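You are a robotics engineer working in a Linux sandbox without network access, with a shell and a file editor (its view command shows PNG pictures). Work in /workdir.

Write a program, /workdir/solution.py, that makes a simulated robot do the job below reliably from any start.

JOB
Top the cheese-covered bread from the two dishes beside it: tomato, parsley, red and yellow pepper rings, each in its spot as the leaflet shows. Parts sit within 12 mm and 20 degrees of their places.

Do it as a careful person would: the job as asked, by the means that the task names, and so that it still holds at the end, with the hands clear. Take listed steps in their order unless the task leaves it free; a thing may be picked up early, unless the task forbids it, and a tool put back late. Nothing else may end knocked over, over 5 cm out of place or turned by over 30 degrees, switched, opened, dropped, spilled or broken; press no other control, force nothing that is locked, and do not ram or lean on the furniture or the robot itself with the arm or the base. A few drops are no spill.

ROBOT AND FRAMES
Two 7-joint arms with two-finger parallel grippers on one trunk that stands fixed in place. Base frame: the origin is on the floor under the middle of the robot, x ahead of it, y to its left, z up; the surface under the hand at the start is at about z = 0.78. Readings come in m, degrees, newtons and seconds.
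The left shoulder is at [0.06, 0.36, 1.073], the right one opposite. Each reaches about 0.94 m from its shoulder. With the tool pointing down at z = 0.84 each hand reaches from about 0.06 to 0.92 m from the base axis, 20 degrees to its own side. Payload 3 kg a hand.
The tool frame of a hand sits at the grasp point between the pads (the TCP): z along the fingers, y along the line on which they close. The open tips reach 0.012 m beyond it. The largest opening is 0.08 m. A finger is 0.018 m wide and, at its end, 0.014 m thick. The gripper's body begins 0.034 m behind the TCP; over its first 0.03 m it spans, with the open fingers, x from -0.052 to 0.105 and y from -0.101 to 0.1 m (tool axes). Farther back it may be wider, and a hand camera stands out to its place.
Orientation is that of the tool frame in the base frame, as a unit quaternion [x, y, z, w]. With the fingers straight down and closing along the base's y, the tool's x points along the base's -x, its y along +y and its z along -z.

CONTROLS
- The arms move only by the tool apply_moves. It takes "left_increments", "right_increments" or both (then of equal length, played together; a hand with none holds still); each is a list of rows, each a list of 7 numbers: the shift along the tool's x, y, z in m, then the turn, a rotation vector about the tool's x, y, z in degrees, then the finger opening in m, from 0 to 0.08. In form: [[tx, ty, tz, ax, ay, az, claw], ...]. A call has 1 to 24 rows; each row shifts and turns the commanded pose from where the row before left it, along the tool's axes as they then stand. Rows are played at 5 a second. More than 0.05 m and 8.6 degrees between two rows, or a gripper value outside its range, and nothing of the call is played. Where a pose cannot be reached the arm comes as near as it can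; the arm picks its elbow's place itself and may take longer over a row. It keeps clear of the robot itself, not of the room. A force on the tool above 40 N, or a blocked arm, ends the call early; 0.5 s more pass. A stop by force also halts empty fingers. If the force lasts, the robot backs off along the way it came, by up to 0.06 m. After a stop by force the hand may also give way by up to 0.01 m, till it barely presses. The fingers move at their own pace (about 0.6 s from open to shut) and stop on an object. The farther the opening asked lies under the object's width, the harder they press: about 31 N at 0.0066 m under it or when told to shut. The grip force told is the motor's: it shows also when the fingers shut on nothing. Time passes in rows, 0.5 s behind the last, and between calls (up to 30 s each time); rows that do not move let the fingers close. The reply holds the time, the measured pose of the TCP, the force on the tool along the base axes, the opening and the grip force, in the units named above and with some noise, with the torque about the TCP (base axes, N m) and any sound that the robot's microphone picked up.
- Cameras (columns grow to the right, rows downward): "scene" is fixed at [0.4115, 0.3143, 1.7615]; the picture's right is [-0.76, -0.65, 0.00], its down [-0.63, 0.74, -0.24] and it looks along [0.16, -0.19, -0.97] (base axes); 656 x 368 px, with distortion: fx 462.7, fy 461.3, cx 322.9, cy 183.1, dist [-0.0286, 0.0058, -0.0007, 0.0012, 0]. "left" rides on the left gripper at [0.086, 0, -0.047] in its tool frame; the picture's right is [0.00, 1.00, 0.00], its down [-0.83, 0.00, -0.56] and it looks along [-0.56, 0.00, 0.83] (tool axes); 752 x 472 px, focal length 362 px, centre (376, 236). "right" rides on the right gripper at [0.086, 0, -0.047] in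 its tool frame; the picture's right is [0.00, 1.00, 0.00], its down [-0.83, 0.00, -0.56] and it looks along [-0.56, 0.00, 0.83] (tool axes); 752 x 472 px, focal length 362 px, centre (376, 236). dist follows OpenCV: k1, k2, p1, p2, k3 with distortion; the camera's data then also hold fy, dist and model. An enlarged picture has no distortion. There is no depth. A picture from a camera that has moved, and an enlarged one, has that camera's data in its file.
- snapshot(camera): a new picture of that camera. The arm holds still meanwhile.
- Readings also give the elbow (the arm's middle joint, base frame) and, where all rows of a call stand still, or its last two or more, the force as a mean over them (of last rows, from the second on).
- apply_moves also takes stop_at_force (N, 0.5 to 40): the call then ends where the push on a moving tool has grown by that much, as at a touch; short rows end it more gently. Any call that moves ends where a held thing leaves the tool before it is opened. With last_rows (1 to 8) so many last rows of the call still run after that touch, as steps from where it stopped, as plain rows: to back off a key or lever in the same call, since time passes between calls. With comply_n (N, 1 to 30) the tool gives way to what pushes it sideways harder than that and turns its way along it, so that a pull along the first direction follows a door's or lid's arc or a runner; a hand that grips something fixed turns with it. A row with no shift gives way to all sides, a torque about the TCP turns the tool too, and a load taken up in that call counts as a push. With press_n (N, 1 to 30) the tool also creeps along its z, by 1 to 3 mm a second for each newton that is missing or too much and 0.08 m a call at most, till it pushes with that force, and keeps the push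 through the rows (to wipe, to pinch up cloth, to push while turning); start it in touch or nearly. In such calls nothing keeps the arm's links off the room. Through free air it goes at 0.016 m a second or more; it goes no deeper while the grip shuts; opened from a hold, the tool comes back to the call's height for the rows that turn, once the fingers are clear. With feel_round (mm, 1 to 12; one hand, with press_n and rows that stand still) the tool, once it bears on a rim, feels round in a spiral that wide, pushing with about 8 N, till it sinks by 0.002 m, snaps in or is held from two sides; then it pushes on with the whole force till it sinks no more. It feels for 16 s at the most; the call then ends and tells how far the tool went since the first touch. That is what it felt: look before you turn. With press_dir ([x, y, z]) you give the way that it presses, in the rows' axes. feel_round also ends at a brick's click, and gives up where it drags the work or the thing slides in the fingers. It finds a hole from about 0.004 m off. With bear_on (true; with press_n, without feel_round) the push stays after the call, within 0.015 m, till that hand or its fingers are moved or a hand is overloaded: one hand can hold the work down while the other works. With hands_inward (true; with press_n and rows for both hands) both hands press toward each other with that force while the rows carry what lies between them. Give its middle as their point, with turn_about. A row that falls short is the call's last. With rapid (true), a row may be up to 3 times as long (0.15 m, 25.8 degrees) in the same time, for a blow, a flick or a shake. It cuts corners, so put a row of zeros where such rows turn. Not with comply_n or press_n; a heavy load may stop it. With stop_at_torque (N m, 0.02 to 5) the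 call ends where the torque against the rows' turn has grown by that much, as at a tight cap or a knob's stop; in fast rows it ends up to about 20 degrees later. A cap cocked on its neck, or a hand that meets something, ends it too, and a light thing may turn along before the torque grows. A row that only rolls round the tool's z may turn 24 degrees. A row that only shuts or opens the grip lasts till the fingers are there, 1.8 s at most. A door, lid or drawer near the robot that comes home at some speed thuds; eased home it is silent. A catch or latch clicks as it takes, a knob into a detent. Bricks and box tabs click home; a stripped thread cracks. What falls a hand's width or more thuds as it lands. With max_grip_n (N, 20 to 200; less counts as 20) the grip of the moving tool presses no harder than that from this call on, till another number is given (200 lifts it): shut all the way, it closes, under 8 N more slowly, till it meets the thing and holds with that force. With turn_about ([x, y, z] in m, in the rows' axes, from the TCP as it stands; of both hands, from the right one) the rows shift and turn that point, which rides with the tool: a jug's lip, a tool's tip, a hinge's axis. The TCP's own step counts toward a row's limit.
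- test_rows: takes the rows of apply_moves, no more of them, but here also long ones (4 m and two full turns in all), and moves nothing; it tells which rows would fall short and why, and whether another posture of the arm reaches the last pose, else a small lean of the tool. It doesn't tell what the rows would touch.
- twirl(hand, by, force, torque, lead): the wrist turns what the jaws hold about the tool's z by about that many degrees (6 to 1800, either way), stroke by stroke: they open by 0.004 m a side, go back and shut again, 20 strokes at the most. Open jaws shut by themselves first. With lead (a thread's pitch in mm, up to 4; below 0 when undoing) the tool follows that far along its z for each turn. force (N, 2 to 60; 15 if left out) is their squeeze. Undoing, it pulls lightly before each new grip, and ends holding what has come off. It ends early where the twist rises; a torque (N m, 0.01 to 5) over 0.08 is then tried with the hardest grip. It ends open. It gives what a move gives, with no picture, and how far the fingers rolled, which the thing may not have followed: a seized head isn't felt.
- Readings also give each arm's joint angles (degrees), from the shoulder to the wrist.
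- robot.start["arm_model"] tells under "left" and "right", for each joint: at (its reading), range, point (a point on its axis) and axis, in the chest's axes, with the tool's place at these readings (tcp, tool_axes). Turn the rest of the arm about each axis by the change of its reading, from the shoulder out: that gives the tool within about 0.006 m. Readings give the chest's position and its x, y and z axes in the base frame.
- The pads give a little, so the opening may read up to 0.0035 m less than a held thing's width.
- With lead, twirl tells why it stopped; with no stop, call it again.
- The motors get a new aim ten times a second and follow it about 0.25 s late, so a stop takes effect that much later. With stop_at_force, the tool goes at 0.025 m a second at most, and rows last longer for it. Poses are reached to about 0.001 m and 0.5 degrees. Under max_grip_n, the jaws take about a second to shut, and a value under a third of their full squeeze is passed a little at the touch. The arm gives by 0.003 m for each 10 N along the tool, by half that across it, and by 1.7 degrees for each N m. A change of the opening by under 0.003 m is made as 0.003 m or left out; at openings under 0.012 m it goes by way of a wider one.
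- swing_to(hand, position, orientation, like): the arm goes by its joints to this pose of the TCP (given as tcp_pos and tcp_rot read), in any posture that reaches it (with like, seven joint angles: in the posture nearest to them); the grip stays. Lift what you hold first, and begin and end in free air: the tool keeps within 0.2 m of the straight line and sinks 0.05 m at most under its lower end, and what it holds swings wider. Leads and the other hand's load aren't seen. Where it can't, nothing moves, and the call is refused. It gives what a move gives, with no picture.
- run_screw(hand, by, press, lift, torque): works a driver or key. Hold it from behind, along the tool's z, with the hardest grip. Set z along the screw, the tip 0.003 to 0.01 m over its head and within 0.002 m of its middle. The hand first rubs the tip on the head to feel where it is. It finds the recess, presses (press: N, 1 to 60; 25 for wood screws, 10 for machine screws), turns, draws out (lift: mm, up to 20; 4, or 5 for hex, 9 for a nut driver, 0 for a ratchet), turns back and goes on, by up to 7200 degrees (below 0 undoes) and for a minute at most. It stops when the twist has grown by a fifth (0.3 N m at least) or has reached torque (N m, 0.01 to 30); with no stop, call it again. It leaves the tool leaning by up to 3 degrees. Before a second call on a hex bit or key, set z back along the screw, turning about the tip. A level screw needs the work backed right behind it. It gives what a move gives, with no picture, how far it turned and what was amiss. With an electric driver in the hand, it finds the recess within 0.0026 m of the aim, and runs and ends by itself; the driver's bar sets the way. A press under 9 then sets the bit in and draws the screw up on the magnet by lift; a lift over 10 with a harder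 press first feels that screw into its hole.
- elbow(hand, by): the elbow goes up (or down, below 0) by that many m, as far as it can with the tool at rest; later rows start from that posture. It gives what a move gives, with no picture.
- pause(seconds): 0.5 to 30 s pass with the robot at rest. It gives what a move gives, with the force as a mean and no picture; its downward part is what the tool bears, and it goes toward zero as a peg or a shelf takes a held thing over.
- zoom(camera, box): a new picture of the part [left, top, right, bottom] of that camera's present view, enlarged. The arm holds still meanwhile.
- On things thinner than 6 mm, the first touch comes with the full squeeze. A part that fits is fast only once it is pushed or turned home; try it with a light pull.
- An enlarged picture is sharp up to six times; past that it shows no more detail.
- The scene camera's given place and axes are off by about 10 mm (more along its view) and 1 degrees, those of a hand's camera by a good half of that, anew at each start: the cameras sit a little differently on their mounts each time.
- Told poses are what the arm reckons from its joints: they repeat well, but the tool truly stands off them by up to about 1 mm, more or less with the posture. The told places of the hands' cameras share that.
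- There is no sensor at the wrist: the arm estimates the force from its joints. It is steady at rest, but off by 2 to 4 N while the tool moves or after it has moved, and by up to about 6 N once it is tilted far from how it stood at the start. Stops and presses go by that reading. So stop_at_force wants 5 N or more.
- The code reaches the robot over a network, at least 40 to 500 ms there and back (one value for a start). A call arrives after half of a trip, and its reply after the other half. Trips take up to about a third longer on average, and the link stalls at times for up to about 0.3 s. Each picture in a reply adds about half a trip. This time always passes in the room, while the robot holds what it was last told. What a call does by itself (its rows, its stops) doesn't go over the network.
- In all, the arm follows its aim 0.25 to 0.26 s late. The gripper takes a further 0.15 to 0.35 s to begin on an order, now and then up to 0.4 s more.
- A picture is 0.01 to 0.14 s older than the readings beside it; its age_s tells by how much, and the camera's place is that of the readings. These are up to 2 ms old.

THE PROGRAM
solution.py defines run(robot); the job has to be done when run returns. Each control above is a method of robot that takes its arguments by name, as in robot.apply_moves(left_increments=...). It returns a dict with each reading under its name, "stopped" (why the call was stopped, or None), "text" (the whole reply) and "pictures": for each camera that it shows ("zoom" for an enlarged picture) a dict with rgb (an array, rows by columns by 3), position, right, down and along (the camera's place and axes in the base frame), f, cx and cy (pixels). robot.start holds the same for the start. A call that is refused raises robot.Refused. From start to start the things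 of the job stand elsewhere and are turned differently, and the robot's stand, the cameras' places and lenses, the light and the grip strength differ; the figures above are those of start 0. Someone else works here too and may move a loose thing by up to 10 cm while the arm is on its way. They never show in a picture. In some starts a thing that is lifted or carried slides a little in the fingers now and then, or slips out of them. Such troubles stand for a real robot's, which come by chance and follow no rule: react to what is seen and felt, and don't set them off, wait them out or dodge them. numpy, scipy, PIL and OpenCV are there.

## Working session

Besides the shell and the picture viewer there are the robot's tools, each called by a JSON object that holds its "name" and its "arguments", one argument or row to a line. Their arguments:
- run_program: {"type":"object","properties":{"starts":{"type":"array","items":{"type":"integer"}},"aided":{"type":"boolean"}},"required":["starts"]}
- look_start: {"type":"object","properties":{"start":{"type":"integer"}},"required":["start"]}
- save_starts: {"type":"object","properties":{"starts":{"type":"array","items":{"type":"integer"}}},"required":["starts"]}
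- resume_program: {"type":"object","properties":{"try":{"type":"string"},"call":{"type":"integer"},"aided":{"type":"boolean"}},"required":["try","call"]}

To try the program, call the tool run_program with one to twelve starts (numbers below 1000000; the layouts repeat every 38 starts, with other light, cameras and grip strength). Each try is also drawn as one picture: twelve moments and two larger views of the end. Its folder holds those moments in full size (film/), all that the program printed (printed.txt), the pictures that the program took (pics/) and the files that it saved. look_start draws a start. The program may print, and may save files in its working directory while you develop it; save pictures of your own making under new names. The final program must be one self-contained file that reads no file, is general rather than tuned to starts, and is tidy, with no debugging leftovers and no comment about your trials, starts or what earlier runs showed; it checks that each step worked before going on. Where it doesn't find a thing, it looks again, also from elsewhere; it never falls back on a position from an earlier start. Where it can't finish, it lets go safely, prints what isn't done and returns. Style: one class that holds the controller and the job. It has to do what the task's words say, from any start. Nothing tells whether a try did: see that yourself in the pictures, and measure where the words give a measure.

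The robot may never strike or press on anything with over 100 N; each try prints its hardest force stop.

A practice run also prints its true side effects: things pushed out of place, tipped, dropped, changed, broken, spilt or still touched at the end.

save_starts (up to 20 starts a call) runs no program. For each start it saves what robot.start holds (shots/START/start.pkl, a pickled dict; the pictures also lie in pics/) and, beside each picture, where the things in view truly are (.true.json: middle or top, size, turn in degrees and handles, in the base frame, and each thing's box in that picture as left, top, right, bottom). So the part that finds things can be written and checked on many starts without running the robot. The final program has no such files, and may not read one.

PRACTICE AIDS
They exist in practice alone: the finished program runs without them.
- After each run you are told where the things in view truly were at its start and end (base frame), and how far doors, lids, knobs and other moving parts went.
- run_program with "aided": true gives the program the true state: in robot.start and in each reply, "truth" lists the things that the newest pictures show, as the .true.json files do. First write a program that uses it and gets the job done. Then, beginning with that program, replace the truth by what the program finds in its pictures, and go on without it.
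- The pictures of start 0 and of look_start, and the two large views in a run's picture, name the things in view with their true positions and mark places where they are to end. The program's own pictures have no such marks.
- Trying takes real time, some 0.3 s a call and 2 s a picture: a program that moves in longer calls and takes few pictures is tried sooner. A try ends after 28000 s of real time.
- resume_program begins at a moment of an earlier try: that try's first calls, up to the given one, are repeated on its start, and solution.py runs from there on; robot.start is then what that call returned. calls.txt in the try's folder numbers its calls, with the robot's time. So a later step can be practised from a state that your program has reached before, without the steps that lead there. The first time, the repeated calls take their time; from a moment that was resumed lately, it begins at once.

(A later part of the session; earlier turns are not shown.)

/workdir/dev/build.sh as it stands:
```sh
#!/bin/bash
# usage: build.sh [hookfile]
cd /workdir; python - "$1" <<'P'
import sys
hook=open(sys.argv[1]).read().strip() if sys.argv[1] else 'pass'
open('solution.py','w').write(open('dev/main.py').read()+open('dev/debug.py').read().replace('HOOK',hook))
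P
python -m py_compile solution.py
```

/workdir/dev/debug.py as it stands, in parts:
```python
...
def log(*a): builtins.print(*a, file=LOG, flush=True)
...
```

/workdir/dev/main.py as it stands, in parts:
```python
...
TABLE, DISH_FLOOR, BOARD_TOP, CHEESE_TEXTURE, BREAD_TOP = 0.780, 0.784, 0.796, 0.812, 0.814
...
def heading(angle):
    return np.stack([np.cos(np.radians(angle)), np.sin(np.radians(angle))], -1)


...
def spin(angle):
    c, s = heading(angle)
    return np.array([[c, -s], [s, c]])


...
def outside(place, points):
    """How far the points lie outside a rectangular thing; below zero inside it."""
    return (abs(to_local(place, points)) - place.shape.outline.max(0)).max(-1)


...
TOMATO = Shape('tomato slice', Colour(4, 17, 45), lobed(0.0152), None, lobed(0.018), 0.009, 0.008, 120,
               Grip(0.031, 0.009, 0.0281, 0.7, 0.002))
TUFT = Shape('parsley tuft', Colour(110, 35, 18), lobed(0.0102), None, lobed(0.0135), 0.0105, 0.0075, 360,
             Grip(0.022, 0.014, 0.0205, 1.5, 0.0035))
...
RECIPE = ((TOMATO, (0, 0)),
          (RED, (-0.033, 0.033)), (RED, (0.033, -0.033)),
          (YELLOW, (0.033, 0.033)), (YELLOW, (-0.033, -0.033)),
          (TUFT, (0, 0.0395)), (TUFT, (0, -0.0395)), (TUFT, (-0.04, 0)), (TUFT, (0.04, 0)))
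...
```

{"name": "run_program", "arguments": {
  "starts": [76,1103,2054,3005,4108,5021,6010,7037,8026,9015,10004,11031]
}}

```text
start 76: the program ran to its end; ended at 246 s after 172 calls; force stops 0; side effects: none; picture: runs/027_start76/film.png
truly, at the start (base frame, m): red pepper ring middle [0.736, 0.318, 0.788], turned -104.0 degrees; red pepper ring middle [0.785, 0.249, 0.788], turned 142.0 degrees; yellow pepper ring middle [0.77, 0.2, 0.788], turned 98.0 degrees; yellow pepper ring middle [0.719, 0.272, 0.788], turned -33.0 degrees; curly parsley tuft middle [0.395, -0.031, 0.791], turned -85.0 degrees; curly parsley tuft middle [0.316, -0.104, 0.791], turned -143.0 degrees; curly parsley tuft middle [0.449, -0.084, 0.791], turned -175.0 degrees; curly parsley tuft middle [0.371, -0.155, 0.791], turned 111.0 degrees; cherry tomato slice middle [0.409, -0.117, 0.788], turned -156.0 degrees; pizza leaflet middle [0.674, -0.186, 0.913], turned -134.0 degrees; cheese-covered bread middle [0.549, 0.073, 0.805], turned -135.0 degrees; square garnish dish middle [0.383, -0.094, 0.785], turned -136.0 degrees; small pizza board middle [0.549, 0.073, 0.788], turned -135.0 degrees; green pepper ring middle [0.703, 0.22, 0.788], turned -155.0 degrees; square pepper dish middle [0.754, 0.258, 0.785], turned -108.0 degrees
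truly, at the end (base frame, m): red pepper ring middle [0.503, 0.073, 0.818], turned -137.0 degrees; red pepper ring middle [0.597, 0.073, 0.818], turned 105.0 degrees; yellow pepper ring middle [0.55, 0.12, 0.818], turned 102.0 degrees; yellow pepper ring middle [0.55, 0.025, 0.818], turned -17.0 degrees; curly parsley tuft middle [0.583, 0.104, 0.821], turned -136.0 degrees; curly parsley tuft middle [0.519, 0.106, 0.821], turned -136.0 degrees; curly parsley tuft middle [0.581, 0.041, 0.821], turned -136.0 degrees; curly parsley tuft middle [0.515, 0.04, 0.821], turned -136.0 degrees; cherry tomato slice middle [0.55, 0.071, 0.818], turned -138.0 degrees
The bread is topped as the leaflet shows.

start 1103: the program ran to its end; ended at 262 s after 179 calls; force stops 0; side effects: none; picture: runs/027_start1103/film.png
truly, at the start (base frame, m): red pepper ring middle [0.815, 0.189, 0.788], turned -128.0 degrees; red pepper ring middle [0.833, 0.106, 0.788], turned 118.0 degrees; yellow pepper ring middle [0.799, 0.067, 0.788], turned 74.0 degrees; yellow pepper ring middle [0.781, 0.153, 0.788], turned -57.0 degrees; curly parsley tuft middle [0.47, -0.11, 0.791], turned -84.0 degrees; curly parsley tuft middle [0.391, -0.184, 0.791], turned -143.0 degrees; curly parsley tuft middle [0.524, -0.162, 0.791], turned -174.0 degrees; curly parsley tuft middle [0.447, -0.234, 0.791], turned 111.0 degrees; cherry tomato slice middle [0.484, -0.196, 0.788], turned -156.0 degrees; pizza leaflet middle [0.737, -0.263, 0.913], turned -134.0 degrees; square garnish dish middle [0.458, -0.173, 0.785], turned -136.0 degrees; cheese-covered bread middle [0.62, 0.002, 0.805], turned -135.0 degrees; small pizza board middle [0.62, 0.002, 0.788], turned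 -135.0 degrees; green pepper ring middle [0.745, 0.112, 0.788], turned -179.0 degrees; square pepper dish middle [0.808, 0.127, 0.785], turned -132.0 degrees
truly, at the end (base frame, m): red pepper ring middle [0.666, 0.001, 0.818], turned -137.0 degrees; red pepper ring middle [0.573, 0.004, 0.818], turned -134.0 degrees; yellow pepper ring middle [0.621, 0.051, 0.818], turned 101.0 degrees; yellow pepper ring middle [0.62, -0.044, 0.818], turned -17.0 degrees; curly parsley tuft middle [0.653, 0.035, 0.821], turned -136.0 degrees; curly parsley tuft middle [0.589, 0.036, 0.821], turned -137.0 degrees; curly parsley tuft middle [0.652, -0.03, 0.821], turned -135.0 degrees; curly parsley tuft middle [0.586, -0.03, 0.821], turned -136.0 degrees; cherry tomato slice middle [0.619, 0.002, 0.818], turned -140.0 degrees
The bread is topped as the leaflet shows.

start 2054: the program ran to its end; ended at 268 s after 173 calls; force stops 0; side effects: none; picture: runs/027_start2054/film.png
truly, at the start (base frame, m): red pepper ring middle [0.794, 0.11, 0.788], turned -131.0 degrees; red pepper ring middle [0.807, 0.027, 0.788], turned 115.0 degrees; yellow pepper ring middle [0.771, -0.011, 0.788], turned 71.0 degrees; yellow pepper ring middle [0.757, 0.077, 0.788], turned -60.0 degrees; curly parsley tuft middle [0.433, -0.217, 0.791], turned -90.0 degrees; curly parsley tuft middle [0.348, -0.283, 0.791], turned -148.0 degrees; curly parsley tuft middle [0.482, -0.273, 0.791], turned -180.0 degrees; curly parsley tuft middle [0.399, -0.338, 0.791], turned 106.0 degrees; cherry tomato slice middle [0.439, -0.303, 0.788], turned -161.0 degrees; pizza leaflet middle [0.692, -0.345, 0.913], turned -136.0 degrees; square garnish dish middle [0.415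, -0.278, 0.785], turned -141.0 degrees; cheese-covered bread middle [0.585, -0.104, 0.805], turned -135.0 degrees; small pizza board middle [0.585, -0.104, 0.788], turned -135.0 degrees; green pepper ring middle [0.72, 0.037, 0.788], turned 178.0 degrees; square pepper dish middle [0.783, 0.049, 0.785], turned -135.0 degrees; green pepper ring middle [0.845, 0.06, 0.788], turned 127.0 degrees
truly, at the end (base frame, m): red pepper ring middle [0.631, -0.106, 0.818], turned -135.0 degrees; red pepper ring middle [0.54, -0.104, 0.818], turned -133.0 degrees; yellow pepper ring middle [0.584, -0.056, 0.818], turned 103.0 degrees; yellow pepper ring middle [0.586, -0.152, 0.818], turned -12.0 degrees; curly parsley tuft middle [0.616, -0.136, 0.821], turned -135.0 degrees; curly parsley tuft middle [0.552, -0.071, 0.821], turned -134.0 degrees; curly parsley tuft middle [0.618, -0.074, 0.821], turned -134.0 degrees; curly parsley tuft middle [0.554, -0.137, 0.821], turned -136.0 degrees; cherry tomato slice middle [0.587, -0.105, 0.818], turned -140.0 degrees
The bread is topped as the leaflet shows.

start 3005: the program ran to its end; ended at 246 s after 178 calls; force stops 0; side effects: none; picture: runs/027_start3005/film.png
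truly, at the start (base frame, m): red pepper ring middle [0.774, 0.072, 0.788], turned -138.0 degrees; red pepper ring middle [0.777, -0.012, 0.788], turned 109.0 degrees; yellow pepper ring middle [0.737, -0.045, 0.788], turned 64.0 degrees; yellow pepper ring middle [0.734, 0.043, 0.788], turned -66.0 degrees; curly parsley tuft middle [0.404, -0.235, 0.791], turned -90.0 degrees; curly parsley tuft middle [0.319, -0.302, 0.791], turned -148.0 degrees; curly parsley tuft middle [0.454, -0.292, 0.791], turned -180.0 degrees; curly parsley tuft middle [0.371, -0.357, 0.791], turned 106.0 degrees; cherry tomato slice middle [0.411, -0.322, 0.788], turned -161.0 degrees; green pepper ring middle [0.692, 0.008, 0.788], turned 172.0 degrees; square pepper dish middle [0.756, 0.013, 0.785], turned -141.0 degrees; pizza leaflet middle [0.634, -0.396, 0.913], turned -134.0 degrees; green pepper ring middle [0.819, 0.017, 0.788], turned 121.0 degrees; cheese-covered bread middle [0.549, -0.139, 0.805], turned -135.0 degrees; small pizza board middle [0.549, -0.139, 0.788], turned -135.0 degrees; square garnish dish middle [0.387, -0.297, 0.785], turned -141.0 degrees
truly, at the end (base frame, m): red pepper ring middle [0.594, -0.141, 0.818], turned -137.0 degrees; red pepper ring middle [0.503, -0.138, 0.818], turned 104.0 degrees; yellow pepper ring middle [0.55, -0.09, 0.818], turned 104.0 degrees; yellow pepper ring middle [0.55, -0.185, 0.818], turned -18.0 degrees; curly parsley tuft middle [0.581, -0.174, 0.821], turned -137.0 degrees; curly parsley tuft middle [0.519, -0.107, 0.821], turned -136.0 degrees; curly parsley tuft middle [0.583, -0.108, 0.821], turned -136.0 degrees; curly parsley tuft middle [0.518, -0.172, 0.821], turned -137.0 degrees; cherry tomato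 slice middle [0.549, -0.139, 0.818], turned -139.0 degrees
The bread is topped as the leaflet shows.

start 4108: the program ran to its end; ended at 270 s after 172 calls; force stops 0; side effects: none; picture: runs/027_start4108/film.png
truly, at the start (base frame, m): red pepper ring middle [0.812, 0.216, 0.788], turned -127.0 degrees; red pepper ring middle [0.831, 0.134, 0.788], turned 120.0 degrees; yellow pepper ring middle [0.799, 0.094, 0.788], turned 76.0 degrees; yellow pepper ring middle [0.778, 0.18, 0.788], turned -55.0 degrees; curly parsley tuft middle [0.468, -0.096, 0.791], turned -87.0 degrees; curly parsley tuft middle [0.386, -0.166, 0.791], turned -145.0 degrees; curly parsley tuft middle [0.52, -0.151, 0.791], turned -177.0 degrees; curly parsley tuft middle [0.439, -0.219, 0.791], turned 109.0 degrees; cherry tomato slice middle [0.478, -0.182, 0.788], turned -159.0 degrees; green pepper ring middle [0.744, 0.138, 0.788], turned -177.0 degrees; pizza leaflet middle [0.687, -0.251, 0.913], turned -137.0 degrees; square pepper dish middle [0.806, 0.154, 0.785], turned -130.0 degrees; cheese-covered bread middle [0.62, 0.002, 0.805], turned -135.0 degrees; green pepper ring middle [0.867, 0.171, 0.788], turned 132.0 degrees; small pizza board middle [0.62, 0.002, 0.788], turned -135.0 degrees; square garnish dish middle [0.453, -0.158, 0.785], turned -138.0 degrees
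truly, at the end (base frame, m): red pepper ring middle [0.667, 0.0, 0.818], turned -140.0 degrees; red pepper ring middle [0.573, 0.003, 0.818], turned -136.0 degrees; yellow pepper ring middle [0.621, 0.051, 0.818], turned 103.0 degrees; yellow pepper ring middle [0.621, -0.043, 0.818], turned -16.0 degrees; curly parsley tuft middle [0.59, 0.036, 0.821], turned -136.0 degrees; curly parsley tuft middle [0.652, -0.03, 0.821], turned -136.0 degrees; curly parsley tuft middle [0.653, 0.033, 0.821], turned -134.0 degrees; curly parsley tuft middle [0.586, -0.029, 0.821], turned -136.0 degrees; cherry tomato slice middle [0.62, 0.002, 0.818], turned -138.0 degrees
The bread is topped as the leaflet shows.

start 5021: the program ran to its end; ended at 230 s after 170 calls; force stops 0; side effects: none; picture: runs/027_start5021/film.png
truly, at the start (base frame, m): red pepper ring middle [0.833, 0.336, 0.788], turned -138.0 degrees; red pepper ring middle [0.836, 0.252, 0.788], turned 108.0 degrees; yellow pepper ring middle [0.795, 0.219, 0.788], turned 64.0 degrees; yellow pepper ring middle [0.793, 0.308, 0.788], turned -67.0 degrees; curly parsley tuft middle [0.442, -0.02, 0.791], turned -81.0 degrees; curly parsley tuft middle [0.368, -0.098, 0.791], turned -139.0 degrees; curly parsley tuft middle [0.499, -0.069, 0.791], turned -171.0 degrees; curly parsley tuft middle [0.426, -0.145, 0.791], turned 115.0 degrees; cherry tomato slice middle [0.461, -0.105, 0.788], turned -153.0 degrees; pizza leaflet middle [0.707, -0.174, 0.913], turned -135.0 degrees; cheese-covered bread middle [0.62, 0.073, 0.805], turned -135.0 degrees; small pizza board middle [0.62, 0.073, 0.788], turned -135.0 degrees; square garnish dish middle [0.434, -0.084, 0.785], turned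 -132.0 degrees; green pepper ring middle [0.751, 0.274, 0.788], turned 171.0 degrees
truly, at the end (base frame, m): red pepper ring middle [0.665, 0.072, 0.818], turned -139.0 degrees; red pepper ring middle [0.571, 0.076, 0.818], turned 102.0 degrees; yellow pepper ring middle [0.619, 0.029, 0.818], turned 103.0 degrees; yellow pepper ring middle [0.622, 0.119, 0.818], turned -16.0 degrees; curly parsley tuft middle [0.654, 0.105, 0.821], turned -135.0 degrees; curly parsley tuft middle [0.653, 0.041, 0.821], turned -135.0 degrees; curly parsley tuft middle [0.589, 0.105, 0.821], turned -136.0 degrees; curly parsley tuft middle [0.588, 0.041, 0.821], turned -138.0 degrees; cherry tomato slice middle [0.621, 0.074, 0.818], turned -138.0 degrees
The bread is topped as the leaflet shows.

start 6010: the program ran to its end; ended at 269 s after 170 calls; force stops 0; side effects: none; picture: runs/027_start6010/film.png
truly, at the start (base frame, m): red pepper ring middle [0.732, 0.074, 0.788], turned -128.0 degrees; red pepper ring middle [0.75, -0.009, 0.788], turned 119.0 degrees; yellow pepper ring middle [0.717, -0.048, 0.788], turned 75.0 degrees; yellow pepper ring middle [0.698, 0.038, 0.788], turned -56.0 degrees; curly parsley tuft middle [0.395, -0.246, 0.791], turned -93.0 degrees; curly parsley tuft middle [0.306, -0.307, 0.791], turned -151.0 degrees; curly parsley tuft middle [0.441, -0.305, 0.791], turned 177.0 degrees; curly parsley tuft middle [0.354, -0.364, 0.791], turned 103.0 degrees; cherry tomato slice middle [0.396, -0.332, 0.788], turned -165.0 degrees; pizza leaflet middle [0.636, -0.403, 0.913], turned -141.0 degrees; square garnish dish middle [0.374, -0.306, 0.785], turned -144.0 degrees
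truly, at the end (base frame, m): red pepper ring middle [0.594, -0.14, 0.818], turned -135.0 degrees; red pepper ring middle [0.503, -0.137, 0.818], turned 102.0 degrees; yellow pepper ring middle [0.55, -0.09, 0.818], turned 103.0 degrees; yellow pepper ring middle [0.548, -0.184, 0.818], turned -16.0 degrees; curly parsley tuft middle [0.517, -0.107, 0.821], turned -136.0 degrees; curly parsley tuft middle [0.581, -0.17, 0.821], turned -136.0 degrees; curly parsley tuft middle [0.582, -0.105, 0.821], turned -135.0 degrees; curly parsley tuft middle [0.517, -0.171, 0.821], turned -137.0 degrees; cherry tomato slice middle [0.55, -0.139, 0.818], turned -139.0 degrees
The bread is topped as the leaflet shows.

start 7037: the program ran to its end; ended at 269 s after 171 calls; force stops 0; side effects: none; picture: runs/027_start7037/film.png
truly, at the start (base frame, m): red pepper ring middle [0.76, 0.247, 0.788], turned -140.0 degrees; red pepper ring middle [0.76, 0.163, 0.788], turned 107.0 degrees; yellow pepper ring middle [0.719, 0.131, 0.788], turned 62.0 degrees; yellow pepper ring middle [0.719, 0.219, 0.788], turned -69.0 degrees; curly parsley tuft middle [0.408, -0.122, 0.791], turned -89.0 degrees; curly parsley tuft middle [0.324, -0.189, 0.791], turned -147.0 degrees; curly parsley tuft middle [0.458, -0.178, 0.791], turned -179.0 degrees; curly parsley tuft middle [0.375, -0.243, 0.791], turned 107.0 degrees; cherry tomato slice middle [0.415, -0.208, 0.788], turned -161.0 degrees; green pepper ring middle [0.675, 0.186, 0.788], turned 170.0 degrees; pizza leaflet middle [0.653, -0.277, 0.913], turned -134.0 degrees; square pepper dish middle [0.74, 0.188, 0.785], turned -143.0 degrees; cheese-covered bread middle [0.549, 0.002, 0.805],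 turned -135.0 degrees; small pizza board middle [0.549, 0.002, 0.788], turned -135.0 degrees; green pepper ring middle [0.802, 0.19, 0.788], turned 119.0 degrees; square garnish dish middle [0.391, -0.184, 0.785], turned -140.0 degrees
truly, at the end (base frame, m): red pepper ring middle [0.501, 0.004, 0.818], turned -137.0 degrees; red pepper ring middle [0.595, 0.003, 0.818], turned 102.0 degrees; yellow pepper ring middle [0.551, 0.05, 0.818], turned 104.0 degrees; yellow pepper ring middle [0.548, -0.044, 0.818], turned -137.0 degrees; curly parsley tuft middle [0.582, 0.033, 0.821], turned -135.0 degrees; curly parsley tuft middle [0.521, 0.036, 0.821], turned -137.0 degrees; curly parsley tuft middle [0.582, -0.03, 0.821], turned -135.0 degrees; curly parsley tuft middle [0.517, -0.03, 0.821], turned -137.0 degrees; cherry tomato slice middle [0.549, 0.003, 0.818], turned -135.0 degrees
The bread is topped as the leaflet shows.

start 8026: the program ran to its end; ended at 263 s after 174 calls; force stops 0; side effects: none; picture: runs/027_start8026/film.png
truly, at the start (base frame, m): red pepper ring middle [0.304, 0.699, 0.788], turned -94.0 degrees; red pepper ring middle [0.364, 0.641, 0.788], turned 152.0 degrees; yellow pepper ring middle [0.358, 0.589, 0.788], turned 108.0 degrees; yellow pepper ring middle [0.295, 0.651, 0.788], turned -23.0 degrees; curly parsley tuft middle [0.287, 0.203, 0.791], turned -44.0 degrees; curly parsley tuft middle [0.276, 0.096, 0.791], turned -102.0 degrees; curly parsley tuft middle [0.362, 0.199, 0.791], turned -134.0 degrees; curly parsley tuft middle [0.351, 0.095, 0.791], turned 152.0 degrees; cherry tomato slice middle [0.354, 0.147, 0.788], turned -115.0 degrees; pizza leaflet middle [0.59,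 0.294, 0.913], turned -91.0 degrees; square garnish dish middle [0.319, 0.147, 0.785], turned -95.0 degrees; cheese-covered bread middle [0.337, 0.39, 0.805], turned -90.0 degrees; small pizza board middle [0.337, 0.39, 0.788], turned -90.0 degrees; green pepper ring middle [0.288, 0.597, 0.788], turned -145.0 degrees; square pepper dish middle [0.332, 0.644, 0.785], turned -97.0 degrees; green pepper ring middle [0.374, 0.691, 0.788], turned 164.0 degrees
truly, at the end (base frame, m): red pepper ring middle [0.304, 0.356, 0.818], turned -88.0 degrees; red pepper ring middle [0.369, 0.424, 0.818], turned 150.0 degrees; yellow pepper ring middle [0.305, 0.424, 0.818], turned 29.0 degrees; yellow pepper ring middle [0.37, 0.357, 0.818], turned -93.0 degrees; curly parsley tuft middle [0.334, 0.345, 0.821], turned -91.0 degrees; curly parsley tuft middle [0.383, 0.388, 0.821], turned -88.0 degrees; curly parsley tuft middle [0.338, 0.436, 0.821], turned -87.0 degrees; curly parsley tuft middle [0.292, 0.392, 0.821], turned -90.0 degrees; cherry tomato slice middle [0.339, 0.392, 0.818], turned -93.0 degrees; green pepper ring middle [0.288, 0.597, 0.788], turned -145.0 degrees; square pepper dish middle [0.332, 0.644, 0.785], turned -97.0 degrees; green pepper ring middle [0.374, 0.691, 0.788], turned 164.0 degrees
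The bread is topped as the leaflet shows.

start 9015: the program ran to its end; ended at 287 s after 201 calls; force stops 0; side effects: none; picture: runs/027_start9015/film.png
truly, at the start (base frame, m): red pepper ring middle [0.367, 0.615, 0.788], turned -75.0 degrees; red pepper ring middle [0.443, 0.58, 0.788], turned 172.0 degrees; yellow pepper ring middle [0.455, 0.529, 0.788], turned 128.0 degrees; yellow pepper ring middle [0.375, 0.566, 0.788], turned -3.0 degrees; curly parsley tuft middle [0.364, 0.119, 0.791], turned -41.0 degrees; curly parsley tuft middle [0.357, 0.012, 0.791], turned -99.0 degrees; curly parsley tuft middle [0.439, 0.119, 0.791], turned -131.0 degrees; curly parsley tuft middle [0.432, 0.013, 0.791], turned 155.0 degrees; cherry tomato slice middle [0.433, 0.066, 0.788], turned -113.0 degrees; pizza leaflet middle [0.621, 0.195, 0.913], turned -92.0 degrees; square garnish dish middle [0.399, 0.065, 0.785], turned -92.0 degrees; green pepper ring middle [0.387, 0.513, 0.788], turned -125.0 degrees; cheese-covered bread middle [0.387, 0.29, 0.805], turned -90.0 degrees; square pepper dish middle [0.412, 0.572, 0.785], turned -78.0 degrees; small pizza board middle [0.387, 0.29, 0.788], turned -90.0 degrees; green pepper ring middle [0.436, 0.63, 0.788], turned -176.0 degrees
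truly, at the end (base frame, m): red pepper ring middle [0.355, 0.255, 0.818], turned -89.0 degrees; red pepper ring middle [0.419, 0.323, 0.818], turned 147.0 degrees; yellow pepper ring middle [0.42, 0.257, 0.818], turned 148.0 degrees; yellow pepper ring middle [0.354, 0.32, 0.818], turned 29.0 degrees; curly parsley tuft middle [0.343, 0.288, 0.821], turned -88.0 degrees; curly parsley tuft middle [0.43, 0.292, 0.821], turned -88.0 degrees; curly parsley tuft middle [0.385, 0.337, 0.821], turned -88.0 degrees; curly parsley tuft middle [0.387, 0.247, 0.821], turned -84.0 degrees; cherry tomato slice middle [0.387, 0.291, 0.818], turned -92.0 degrees; green pepper ring middle [0.387, 0.513, 0.788], turned -125.0 degrees; square pepper dish middle [0.412, 0.572, 0.785], turned -78.0 degrees; green pepper ring middle [0.436, 0.63, 0.788], turned -176.0 degrees
Looking again: the bread is not where it was
The bread is topped as the leaflet shows.

start 10004: the program ran to its end; ended at 351 s after 231 calls; force stops 0; side effects: none; picture: runs/027_start10004/film.png
truly, at the start (base frame, m): red pepper ring middle [0.828, 0.078, 0.788], turned -142.0 degrees; red pepper ring middle [0.824, -0.006, 0.788], turned 104.0 degrees; yellow pepper ring middle [0.782, -0.036, 0.788], turned 60.0 degrees; yellow pepper ring middle [0.786, 0.052, 0.788], turned -71.0 degrees; curly parsley tuft middle [0.479, -0.246, 0.791], turned -90.0 degrees; curly parsley tuft middle [0.393, -0.311, 0.791], turned -148.0 degrees; curly parsley tuft middle [0.528, -0.303, 0.791], turned 180.0 degrees; curly parsley tuft middle [0.444, -0.366, 0.791], turned 106.0 degrees; cherry tomato slice middle [0.484, -0.332, 0.788], turned -161.0 degrees; pizza leaflet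 middle [0.738, -0.396, 0.913], turned -132.0 degrees; square garnish dish middle [0.46, -0.307, 0.785], turned -141.0 degrees
truly, at the end (base frame, m): red pepper ring middle [0.668, -0.139, 0.818], turned -136.0 degrees; red pepper ring middle [0.573, -0.139, 0.818], turned 106.0 degrees; yellow pepper ring middle [0.619, -0.09, 0.818], turned 102.0 degrees; yellow pepper ring middle [0.622, -0.186, 0.818], turned -13.0 degrees; curly parsley tuft middle [0.652, -0.17, 0.821], turned -135.0 degrees; curly parsley tuft middle [0.587, -0.106, 0.821], turned -135.0 degrees; curly parsley tuft middle [0.587, -0.171, 0.821], turned -135.0 degrees; curly parsley tuft middle [0.652, -0.106, 0.821], turned -131.0 degrees; cherry tomato slice middle [0.62, -0.139, 0.818], turned -138.0 degrees
Looking again: the yellow pepper ring has slipped out
Looking again: the parsley tuft is not in its spot yet
The bread is topped as the leaflet shows.

start 11031: the program ran to its end; ended at 297 s after 174 calls; force stops 0; side effects: none; picture: runs/027_start11031/film.png
truly, at the start (base frame, m): red pepper ring middle [0.77, 0.121, 0.788], turned -129.0 degrees; red pepper ring middle [0.786, 0.038, 0.788], turned 117.0 degrees; yellow pepper ring middle [0.751, -0.001, 0.788], turned 73.0 degrees; yellow pepper ring middle [0.735, 0.086, 0.788], turned -58.0 degrees; curly parsley tuft middle [0.447, -0.229, 0.791], turned -79.0 degrees; curly parsley tuft middle [0.376, -0.31, 0.791], turned -137.0 degrees; curly parsley tuft middle [0.507, -0.275, 0.791], turned -169.0 degrees; curly parsley tuft middle [0.437, -0.354, 0.791], turned 117.0 degrees; cherry tomato slice middle [0.47, -0.313, 0.788], turned -150.0 degrees; pizza leaflet middle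 [0.692, -0.384, 0.913], turned -136.0 degrees; square garnish dish middle [0.441, -0.293, 0.785], turned -130.0 degrees; green pepper ring middle [0.698, 0.045, 0.788], turned -180.0 degrees; cheese-covered bread middle [0.585, -0.104, 0.805], turned -135.0 degrees; small pizza board middle [0.585, -0.104, 0.788], turned -135.0 degrees; square pepper dish middle [0.761, 0.059, 0.785], turned -133.0 degrees; green pepper ring middle [0.822, 0.073, 0.788], turned 129.0 degrees
truly, at the end (base frame, m): red pepper ring middle [0.631, -0.105, 0.818], turned -138.0 degrees; red pepper ring middle [0.538, -0.102, 0.818], turned 101.0 degrees; yellow pepper ring middle [0.586, -0.056, 0.818], turned 101.0 degrees; yellow pepper ring middle [0.586, -0.15, 0.818], turned -14.0 degrees; curly parsley tuft middle [0.556, -0.068, 0.821], turned -138.0 degrees; curly parsley tuft middle [0.615, -0.136, 0.821], turned -135.0 degrees; curly parsley tuft middle [0.619, -0.072, 0.821], turned -133.0 degrees; curly parsley tuft middle [0.552, -0.136, 0.821], turned -137.0 degrees; cherry tomato slice middle [0.586, -0.104, 0.818], turned -138.0 degrees
The bread is topped as the leaflet shows.
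```

```bash
cd /workdir && cp dev/main.py solution.py; echo == 10004; grep -n -B12 -A26 ">> Looking again: the yellow" runs/027_start10004/log.txt | grep -v "view\|green\|leafle\|board\|dish\|parsle\|tomato\|red pe" | cut -c1-200; grep -B12 -A18 ">> Looking again: the parsley" runs/027_start10004/log.txt | grep -v "view\|green\|leafle\|board\|dish\|yellow\|tomato\|red pe" | cut -c1-200; echo == 9015; grep -B14 -A7 ">> Looking" runs/027_start9015/log.txt | cut -c1-200; grep -m1 " bread \[" runs/027_start9015/log.txt
```

```text
== 10004
65-     ask 35.00 gap 35.2 F 0.1
66-     saw 91 yellow [ 620.9 -184.9] y108 z0.814 s0.85 diff [0.4 0.8] 2
67-yellow pepper ring (-0.033, -0.033) call 91 t 136.2
68-      no: short: row 1, 2 (row 1: the arm is stretched; short by 0.012 m and 8.0 degrees; another posture of the arm reaches the last pose)
69-   take 3.1 rise 0.0  [   0.779   -0.037    0.8   -176.      20.   ] put 2.0 [   0.617   -0.095    0.83  -134.5     20.   ] shift [ 0. -0.] tests 16 | was yellow [782.9 -37. ] y64 z0.784 s0.85
70-     saw 96 yellow [781.3 -37.4] y64 z0.784 s0.85 diff [-1.6 -0.4] 0
71-     down [ 0.2 -0.  -0.5] [-1.0, -1.2, -2.2]
72-     ask 30.63 gap 31.0 F 1.6
73-      STOP 101 stopped in row 8 (left hand): the held thing left the tool; the commanded pose is now the measured one
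74-     saw 102 yellow [629.3 -82.3] y0 z0.839 s0.25 diff [9.6 9.6] 14
75-     load F 0.1 None
76-     ask 35.00 gap 35.2 F 0.0
77:>> Looking again: the yellow pepper ring has slipped out
78-survey call 104 t 158.7 left
82-     bread [ 619.4 -138.3] y224 z0.796 s0.55 [0. 0.] 0
90-     yellow [618.7 -91.2] y104 z0.814 s0.84 [-32.5 -34.1] 0
95-     yellow [ 621.5 -184.8] y104 z0.814 s0.81 [31.1 34.6] 0
101-     down [ 0.6 -0.3  0.5] [0.7, -1.0, -1.4]
102-     ask 20.42 gap 20.2 F 0.0
103-     ask 29.00 gap 29.4 F 0.0
parsley tuft (0.04, 0) call 167 t 253.9
   take 2.9 rise 0.0 STAGE [   0.522   -0.301    0.802 -180.      20.   ] put 1.6 [   0.4     -0.304    0.802 -142.5     20.   ] shift [228. -34.] tests 23 | was parsle [ 526.7 -301.3] y180 z0.784 s0.
     saw 170 parsle [ 528.3 -302.9] y180 z0.784 s0.88 diff [ 1.6 -1.6] 0
     down [-0.3 -0.2  0.3] [-1.9, -1.3, -1.1]
     ask 20.33 gap 20.2 F 0.9
     ask 29.00 gap 29.1 F 0.1
     ask 19.39 gap 19.8 F 1.6
     saw 178 parsle [ 406.4 -300.9] y180 z0.838 s0.82 diff [2.  0.8] 0
     load F 1.4 [0. 0. 1.]
     down [-0.6 -0.1 -0.5] [-1.5, -1.1, 0.0]
     ask 25.00 gap 25.0 F 0.0
     saw 184 parsle [ 404.1 -302. ] y180 z0.784 s0.87 diff [ 0.  -0.4] 0
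>> Looking again: the parsley tuft is not in its spot yet
survey call 184 t 278.7 left
     bread [ 619.4 -138.3] y225 z0.796 s0.48 [0. 0.] 0
     parsle [ 587.6 -106.7] y225 z0.814 s0.81 [  0.1 -44.8] 0
     parsle [ 403.5 -302.2] y218 z0.784 s0.85 [268.6 -36.8] -7
     parsle [ 654.1 -110. ] y202 z0.814 s0.82 [-44.6   4.5] -23
== 9015
     saw 61 red pe [415.4 326.4] y32 z0.838 s0.84 diff [-3.2  1.6] 0
     load F 3.0 [ 1.  -2.5  2.4]
     down [ 0.1 -0.1 -0.1] [-0.6, 1.7, 2.5]
     ask 35.00 gap 35.3 F 0.1
     saw 66 red pe [419.6 324. ] y32 z0.814 s0.83 diff [ 0.4 -0.8] 0
red pepper ring (0.033, -0.033) call 66 t 87.7
   take 0.0 rise 0.0  [ 0.365  0.614  0.798 70.5    0.   ] put 1.5 [ 0.356  0.257  0.828 54.5    0.   ] shift [-0.  0.] tests 14 | was red pe [365.1 614.5] y48 z0.784 s0.86
     saw 69 red pe [365.5 616.5] y48 z0.784 s0.86 diff [0.4 2. ] 0
     down [-0.5 -0.4  0.6] [0.0, 1.0, 2.0]
     ask 31.45 gap 31.6 F 1.2
     saw 75 red pe [351.8 254. ] y20 z0.837 s0.64 diff [-3.6 -2.4] -12
     load F 1.0 [ 1.1 -0.8  3.5]
     down [ 0.7 -0.3  0.9] [0.3, 0.3, 2.9]
     ask 35.00 gap 35.7 F 0.0
>> Looking again: the bread is not where it was
survey call 81 t 112.8 left
   view 84 [0.369 0.288 1.085 8.057 9.662]
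   view 88 [ 0.415  0.575  1.015 50.935 10.264]
   view 92 [  0.401   0.064   1.012 -20.979  10.217]
     bread [386.8 290.7] y272 z0.796 s0.68 [0. 0.] 0
     board [386.8 290.7] y93 z0.780 s0.64 [0. 0.] 0
     leafle [529.  206.7] y270 z0.780 s0.75 [ 90.1 138.4] -2
     bread [387.4 290.7] y272 z0.796 s0.78 [0. 0.] 0
```

```bash
cd /workdir && cat > dev/hook_stale.py <<'E'
    count = 0
    def next_steps(s, steps):
        for step in super().next_steps(steps):
            s.count += 1
            rng = np.random.default_rng(int(abs(s.mounts[s.hand][0]) * 1e7) + s.count)
            d = heading(rng.uniform(0, 360)) * rng.uniform(0.01, 0.1); turn = rng.uniform(-15, 15)
            def moved(thing, p): return p._replace(xy=thing.xy + d + spin(turn) @ (p.xy - thing.xy), yaw=p.yaw + turn)
            if s.count in (1, 9):
                b = s.bread; s.parts = [moved(b, p) if p.z == BREAD_TOP else p for p in s.parts]; s.bread, s.board = moved(b, b), moved(b, s.board)
                log('   STALE bread', d, turn)
            if s.count in (4, 12):
                i = int(RECIPE[step][0] in (TOMATO, TUFT)); b = s.dishes[i]
                s.parts = [moved(b, p) if outside(b, p.xy) < 0 else p for p in s.parts]; s.dishes[i] = moved(b, b)
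                log('   STALE dish', d, turn)
            if s.count == 6:
                s.parts = [p._replace(xy=p.xy + d / 3) if p.shape is RECIPE[step][0] and p.z < .8 else p for p in s.parts]
                log('   STALE part', d / 3)
            yield step
E
dev/build.sh dev/hook_stale.py && echo ok
```

```text
ok
```

{"name": "run_program", "arguments": {
  "starts": [49,51,54,56,61]
}}

```text
start 49: the program ran to its end; ended at 399 s after 287 calls; force stops 0; side effects: none; picture: runs/028_start49/film.png
truly, at the start (base frame, m): red pepper ring middle [0.77, 0.121, 0.788], turned -129.0 degrees; red pepper ring middle [0.786, 0.038, 0.788], turned 117.0 degrees; yellow pepper ring middle [0.751, -0.001, 0.788], turned 73.0 degrees; yellow pepper ring middle [0.735, 0.086, 0.788], turned -58.0 degrees; curly parsley tuft middle [0.447, -0.229, 0.791], turned -79.0 degrees; curly parsley tuft middle [0.376, -0.31, 0.791], turned -137.0 degrees; curly parsley tuft middle [0.507, -0.275, 0.791], turned -169.0 degrees; curly parsley tuft middle [0.437, -0.354, 0.791], turned 117.0 degrees; cherry tomato slice middle [0.47, -0.313, 0.788], turned -150.0 degrees; square garnish dish middle [0.441, -0.293, 0.785], turned -130.0 degrees; pizza leaflet middle [0.692, -0.384, 0.913], turned -136.0 degrees; green pepper ring middle [0.698, 0.045, 0.788], turned -180.0 degrees; cheese-covered bread middle [0.585, -0.104, 0.805], turned -135.0 degrees; small pizza board middle [0.585, -0.104, 0.788], turned -135.0 degrees; square pepper dish middle [0.761, 0.059, 0.785], turned -133.0 degrees; green pepper ring middle [0.822, 0.073, 0.788], turned 129.0 degrees
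truly, at the end (base frame, m): red pepper ring middle [0.631, -0.106, 0.818], turned -138.0 degrees; red pepper ring middle [0.538, -0.101, 0.818], turned 106.0 degrees; yellow pepper ring middle [0.585, -0.055, 0.818], turned 104.0 degrees; yellow pepper ring middle [0.585, -0.151, 0.818], turned -22.0 degrees; curly parsley tuft middle [0.552, -0.071, 0.821], turned -135.0 degrees; curly parsley tuft middle [0.617, -0.137, 0.821], turned -133.0 degrees; curly parsley tuft middle [0.618, -0.071, 0.821], turned -135.0 degrees; curly parsley tuft middle [0.552, -0.135, 0.821], turned -135.0 degrees; cherry tomato slice middle [0.586, -0.104, 0.818], turned -138.0 degrees
Looking again: the bread is not where it was
Looking again: the red pepper ring is not where it was
Looking again: the yellow pepper ring is not where it was
Looking again: the bread is not where it was
Looking again: the parsley tuft is not where it was
The bread is topped as the leaflet shows.

start 51: the program ran to its end; ended at 419 s after 287 calls; force stops 0; side effects: none; picture: runs/028_start51/film.png
truly, at the start (base frame, m): red pepper ring middle [0.781, 0.252, 0.788], turned -143.0 degrees; red pepper ring middle [0.777, 0.168, 0.788], turned 103.0 degrees; yellow pepper ring middle [0.734, 0.138, 0.788], turned 59.0 degrees; yellow pepper ring middle [0.739, 0.226, 0.788], turned -72.0 degrees; curly parsley tuft middle [0.398, -0.1, 0.791], turned -76.0 degrees; curly parsley tuft middle [0.331, -0.184, 0.791], turned -134.0 degrees; curly parsley tuft middle [0.459, -0.143, 0.791], turned -166.0 degrees; curly parsley tuft middle [0.393, -0.225, 0.791], turned 119.0 degrees; cherry tomato slice middle [0.424, -0.183, 0.788], turned -148.0 degrees; green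 pepper ring middle [0.694, 0.196, 0.788], turned 166.0 degrees; pizza leaflet middle [0.645, -0.27, 0.913], turned -134.0 degrees; cheese-covered bread middle [0.549, 0.002, 0.805], turned -135.0 degrees; small pizza board middle [0.549, 0.002, 0.788], turned -135.0 degrees; square pepper dish middle [0.758, 0.194, 0.785], turned -146.0 degrees; square garnish dish middle [0.395, -0.164, 0.785], turned -128.0 degrees; green pepper ring middle [0.821, 0.193, 0.788], turned 115.0 degrees
truly, at the end (base frame, m): red pepper ring middle [0.501, 0.003, 0.818], turned -134.0 degrees; red pepper ring middle [0.596, 0.003, 0.818], turned 108.0 degrees; yellow pepper ring middle [0.55, 0.049, 0.818], turned -13.0 degrees; yellow pepper ring middle [0.547, -0.044, 0.818], turned -135.0 degrees; curly parsley tuft middle [0.516, -0.029, 0.821], turned -137.0 degrees; curly parsley tuft middle [0.516, 0.034, 0.821], turned -135.0 degrees; curly parsley tuft middle [0.582, -0.028, 0.821], turned -135.0 degrees; curly parsley tuft middle [0.582, 0.035, 0.821], turned -136.0 degrees; cherry tomato slice middle [0.549, 0.002, 0.818], turned -138.0 degrees
Looking again: the bread is not where it was
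Looking again: the red pepper ring is not where it was
Looking again: the yellow pepper ring is not where it was
Looking again: the bread is not where it was
Looking again: the parsley tuft is not where it was
The bread is topped as the leaflet shows.

start 54: the program ran to its end; ended at 540 s after 302 calls; force stops 0; side effects: pz tomato broken; picture: runs/028_start54/film.png
truly, at the start (base frame, m): red pepper ring middle [0.756, 0.277, 0.788], turned -111.0 degrees; red pepper ring middle [0.797, 0.203, 0.788], turned 135.0 degrees; yellow pepper ring middle [0.776, 0.156, 0.788], turned 91.0 degrees; yellow pepper ring middle [0.734, 0.233, 0.788], turned -40.0 degrees; curly parsley tuft middle [0.421, -0.049, 0.791], turned -82.0 degrees; curly parsley tuft middle [0.346, -0.126, 0.791], turned -140.0 degrees; curly parsley tuft middle [0.478, -0.098, 0.791], turned -172.0 degrees; curly parsley tuft middle [0.404, -0.173, 0.791], turned 114.0 degrees; cherry tomato slice middle [0.44, -0.134, 0.788], turned -153.0 degrees; pizza leaflet middle [0.655, -0.229, 0.913], turned -134.0 degrees; cheese-covered bread middle [0.585, 0.038, 0.805], turned -135.0 degrees; square garnish dish middle [0.412, -0.112, 0.785], turned -133.0 degrees; small pizza board middle [0.585, 0.038, 0.788], turned -135.0 degrees; green pepper ring middle [0.712, 0.183, 0.788], turned -162.0 degrees; square pepper dish middle [0.767, 0.216, 0.785], turned -114.0 degrees; green pepper ring middle [0.821, 0.248, 0.788], turned 147.0 degrees
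truly, at the end (base frame, m): red pepper ring middle [0.631, 0.036, 0.818], turned -136.0 degrees; red pepper ring middle [0.539, 0.04, 0.818], turned 104.0 degrees; yellow pepper ring middle [0.585, 0.086, 0.818], turned 104.0 degrees; yellow pepper ring middle [0.587, -0.009, 0.818], turned -15.0 degrees; curly parsley tuft middle [0.552, 0.071, 0.821], turned -135.0 degrees; curly parsley tuft middle [0.617, 0.008, 0.821], turned -134.0 degrees; curly parsley tuft middle [0.553, 0.003, 0.821], turned -135.0 degrees; curly parsley tuft middle [0.618, 0.069, 0.821], turned -136.0 degrees; cherry tomato slice middle [0.585, 0.037, 0.818], turned -139.0 degrees
Looking again: the bread is not where it was
Looking again: the tomato slice has slipped out
Looking again: the red pepper ring is not where it was
Looking again: the red pepper ring is not where it was
Looking again: the bread is not where it was
Looking again: the parsley tuft is not where it was
The bread is topped as the leaflet shows.

start 56: the program ran to its end; ended at 461 s after 287 calls; force stops 0; side effects: none; picture: runs/028_start56/film.png
truly, at the start (base frame, m): red pepper ring middle [0.79, 0.236, 0.788], turned -127.0 degrees; red pepper ring middle [0.809, 0.154, 0.788], turned 120.0 degrees; yellow pepper ring middle [0.776, 0.114, 0.788], turned 75.0 degrees; yellow pepper ring middle [0.756, 0.2, 0.788], turned -56.0 degrees; curly parsley tuft middle [0.469, -0.078, 0.791], turned -83.0 degrees; curly parsley tuft middle [0.391, -0.154, 0.791], turned -142.0 degrees; curly parsley tuft middle [0.524, -0.13, 0.791], turned -173.0 degrees; curly parsley tuft middle [0.448, -0.203, 0.791], turned 112.0 degrees; cherry tomato slice middle [0.484, -0.164,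 0.788], turned -155.0 degrees; pizza leaflet middle [0.704, -0.258, 0.913], turned -131.0 degrees; green pepper ring middle [0.721, 0.158, 0.788], turned -177.0 degrees; square pepper dish middle [0.783, 0.174, 0.785], turned -130.0 degrees; green pepper ring middle [0.844, 0.19, 0.788], turned 131.0 degrees; cheese-covered bread middle [0.62, 0.002, 0.805], turned -135.0 degrees; square garnish dish middle [0.458, -0.142, 0.785], turned -135.0 degrees; small pizza board middle [0.62, 0.002, 0.788], turned -135.0 degrees
truly, at the end (base frame, m): red pepper ring middle [0.665, -0.001, 0.818], turned -135.0 degrees; red pepper ring middle [0.572, 0.004, 0.818], turned 105.0 degrees; yellow pepper ring middle [0.62, 0.05, 0.818], turned 103.0 degrees; yellow pepper ring middle [0.62, -0.045, 0.818], turned -15.0 degrees; curly parsley tuft middle [0.587, -0.029, 0.821], turned -136.0 degrees; curly parsley tuft middle [0.588, 0.036, 0.821], turned -137.0 degrees; curly parsley tuft middle [0.652, -0.028, 0.821], turned -135.0 degrees; curly parsley tuft middle [0.652, 0.035, 0.821], turned -137.0 degrees; cherry tomato slice middle [0.62, 0.003, 0.818], turned -138.0 degrees
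Looking again: the bread is not where it was
Looking again: the hand did not get where it was sent
Looking again: the yellow pepper ring is not where it was
Looking again: the bread is not where it was
Looking again: the parsley tuft is not where it was
The bread is topped as the leaflet shows.

start 61: the program ran to its end; ended at 558 s after 365 calls; force stops 0; side effects: none; picture: runs/028_start61/film.png
truly, at the start (base frame, m): red pepper ring middle [0.798, 0.084, 0.788], turned -111.0 degrees; red pepper ring middle [0.839, 0.011, 0.788], turned 135.0 degrees; yellow pepper ring middle [0.818, -0.037, 0.788], turned 91.0 degrees; yellow pepper ring middle [0.775, 0.04, 0.788], turned -40.0 degrees; curly parsley tuft middle [0.46, -0.244, 0.791], turned -85.0 degrees; curly parsley tuft middle [0.381, -0.318, 0.791], turned -143.0 degrees; curly parsley tuft middle [0.514, -0.297, 0.791], turned -175.0 degrees; curly parsley tuft middle [0.437, -0.368, 0.791], turned 111.0 degrees; cherry tomato slice middle [0.474, -0.33, 0.788], turned -156.0 degrees; pizza leaflet middle [0.686, -0.396, 0.913], turned -133.0 degrees; square garnish dish middle [0.448, -0.307, 0.785], turned -136.0 degrees; cheese-covered bread middle [0.62, -0.139, 0.805], turned -135.0 degrees; small pizza board middle [0.62, -0.139, 0.788], turned -135.0 degrees
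truly, at the end (base frame, m): red pepper ring middle [0.666, -0.141, 0.818], turned -135.0 degrees; red pepper ring middle [0.575, -0.139, 0.818], turned 105.0 degrees; yellow pepper ring middle [0.621, -0.093, 0.818], turned -15.0 degrees; yellow pepper ring middle [0.623, -0.186, 0.818], turned -18.0 degrees; curly parsley tuft middle [0.589, -0.105, 0.821], turned -133.0 degrees; curly parsley tuft middle [0.589, -0.173, 0.821], turned -136.0 degrees; curly parsley tuft middle [0.652, -0.171, 0.821], turned -136.0 degrees; curly parsley tuft middle [0.653, -0.106, 0.821], turned -138.0 degrees; cherry tomato slice middle [0.62, -0.14, 0.818], turned -139.0 degrees
Looking again: the bread is not where it was
Looking again: the red pepper ring is not where it was
Looking again: the fingers found nothing to hold
Looking again: the hand did not get where it was sent
Looking again: the fingers found nothing to hold
Looking again: the parsley tuft is not where it was
The bread is topped as the leaflet shows.
```

```bash
cd /workdir && cp dev/main.py solution.py; sed -n 1,95p runs/028_start54/log.txt | grep -v "view\|green\|leafle\|board\|dish \|parsle\|yellow\|red pe" | cut -c1-210 | head -56
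```

```text
survey call 6 t 13.4 left
  mount [-1.112  3.398 -4.69 ] [-0.169 -0.497  1.027]
     bread [585.   38.7] y224 z0.796 s0.79 [0. 0.] 0
     tomato [ 439.8 -132.7] y-32 z0.784 s0.85 [223.3  24.4] -15
   STALE bread [-0.017  0.076] -8.731592618809662
tomato slice (0, 0) call 34 t 56.9
   take 0.0 rise 0.0  [  0.44   -0.133   0.798 -54.123   0.   ] put 0.0 [  0.568   0.115   0.828 -47.732   0.   ] shift [0. 0.] tests 11 | was tomato [ 439.8 -132.7] y-32 z0.784 s0.85
     saw 37 tomato [ 439.8 -132.7] y-31 z0.784 s0.86 diff [0. 0.] 0
     down [0.5 0.1 0.1] [-1.5, -0.6, 2.0]
     ask 28.29 gap 28.4 F 1.2
      STOP 41 stopped in row 1 (left hand): the held thing left the tool; the commanded pose is now the measured one
     saw 44 tomato [568.  117.3] y-28 z0.839 s0.68 diff [-1.2  2. ] -2
     load F 1.3 [0. 0. 1.]
     down [ 0.1  0.  -0.3] [-1.4, -0.3, 2.1]
     ask 34.00 gap 34.4 F 0.1
>> Looking again: the bread is not where it was
survey call 50 t 90.8 left
     bread [585.1  38.8] y225 z0.796 s0.78 [0. 0.] 0
     tomato [ 440.5 -132.9] y-33 z0.784 s0.85 [223.7  19.2] -18
tomato slice (0, 0) call 65 t 111.3
   take 0.0 rise 0.0  [  0.441  -0.133   0.798 -32.527   0.   ] put 0.0 [  0.585   0.039   0.828 -15.      0.   ] shift [0. 0.] tests 16 | was tomato [ 440.5 -132.9] y-33 z0.784 s0.85
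     saw 68 tomato [ 440.1 -132.5] y-32 z0.784 s0.86 diff [-0.4  0.4] 0
     down [ 0.6 -0.1  0.4] [-1.4, 0.7, 2.4]
      STOP 71 stopped in row 1 (left hand): the held thing left the tool; the commanded pose is now the measured one
     ask 27.95 gap 22.2 F 12.8
     saw 74 tomato [585.7  39.7] y57 z0.839 s0.03 diff [0.8 0.8] -48
     load F 0.0 None
     ask 34.00 gap 34.0 F 0.1
>> Looking again: the tomato slice has slipped out
survey call 76 t 135.0 left
     bread [585.1  38.8] y224 z0.796 s0.79 [0. 0.] 0
     tomato [ 440.9 -132.6] y-31 z0.784 s0.84 [222.6  25. ] -14
tomato slice (0, 0) call 88 t 151.8
   take 0.0 rise 0.0  [  0.441  -0.133   0.798 -75.629   0.   ] put 0.0 [  0.585   0.039   0.828 -61.5     0.   ] shift [0. 0.] tests 20 | was tomato [ 440.9 -132.6] y-31 z0.784 s0.84
     saw 91 tomato [ 440.9 -132.2] y-31 z0.784 s0.85 diff [0.  0.4] 0
     down [ 0.2 -0.2  0.4] [-2.5, -0.4, 2.0]
      STOP 94 stopped in row 1 (left hand): the held thing left the tool; the commanded pose is now the measured one
     ask 27.89 gap 27.8 F 1.5
```

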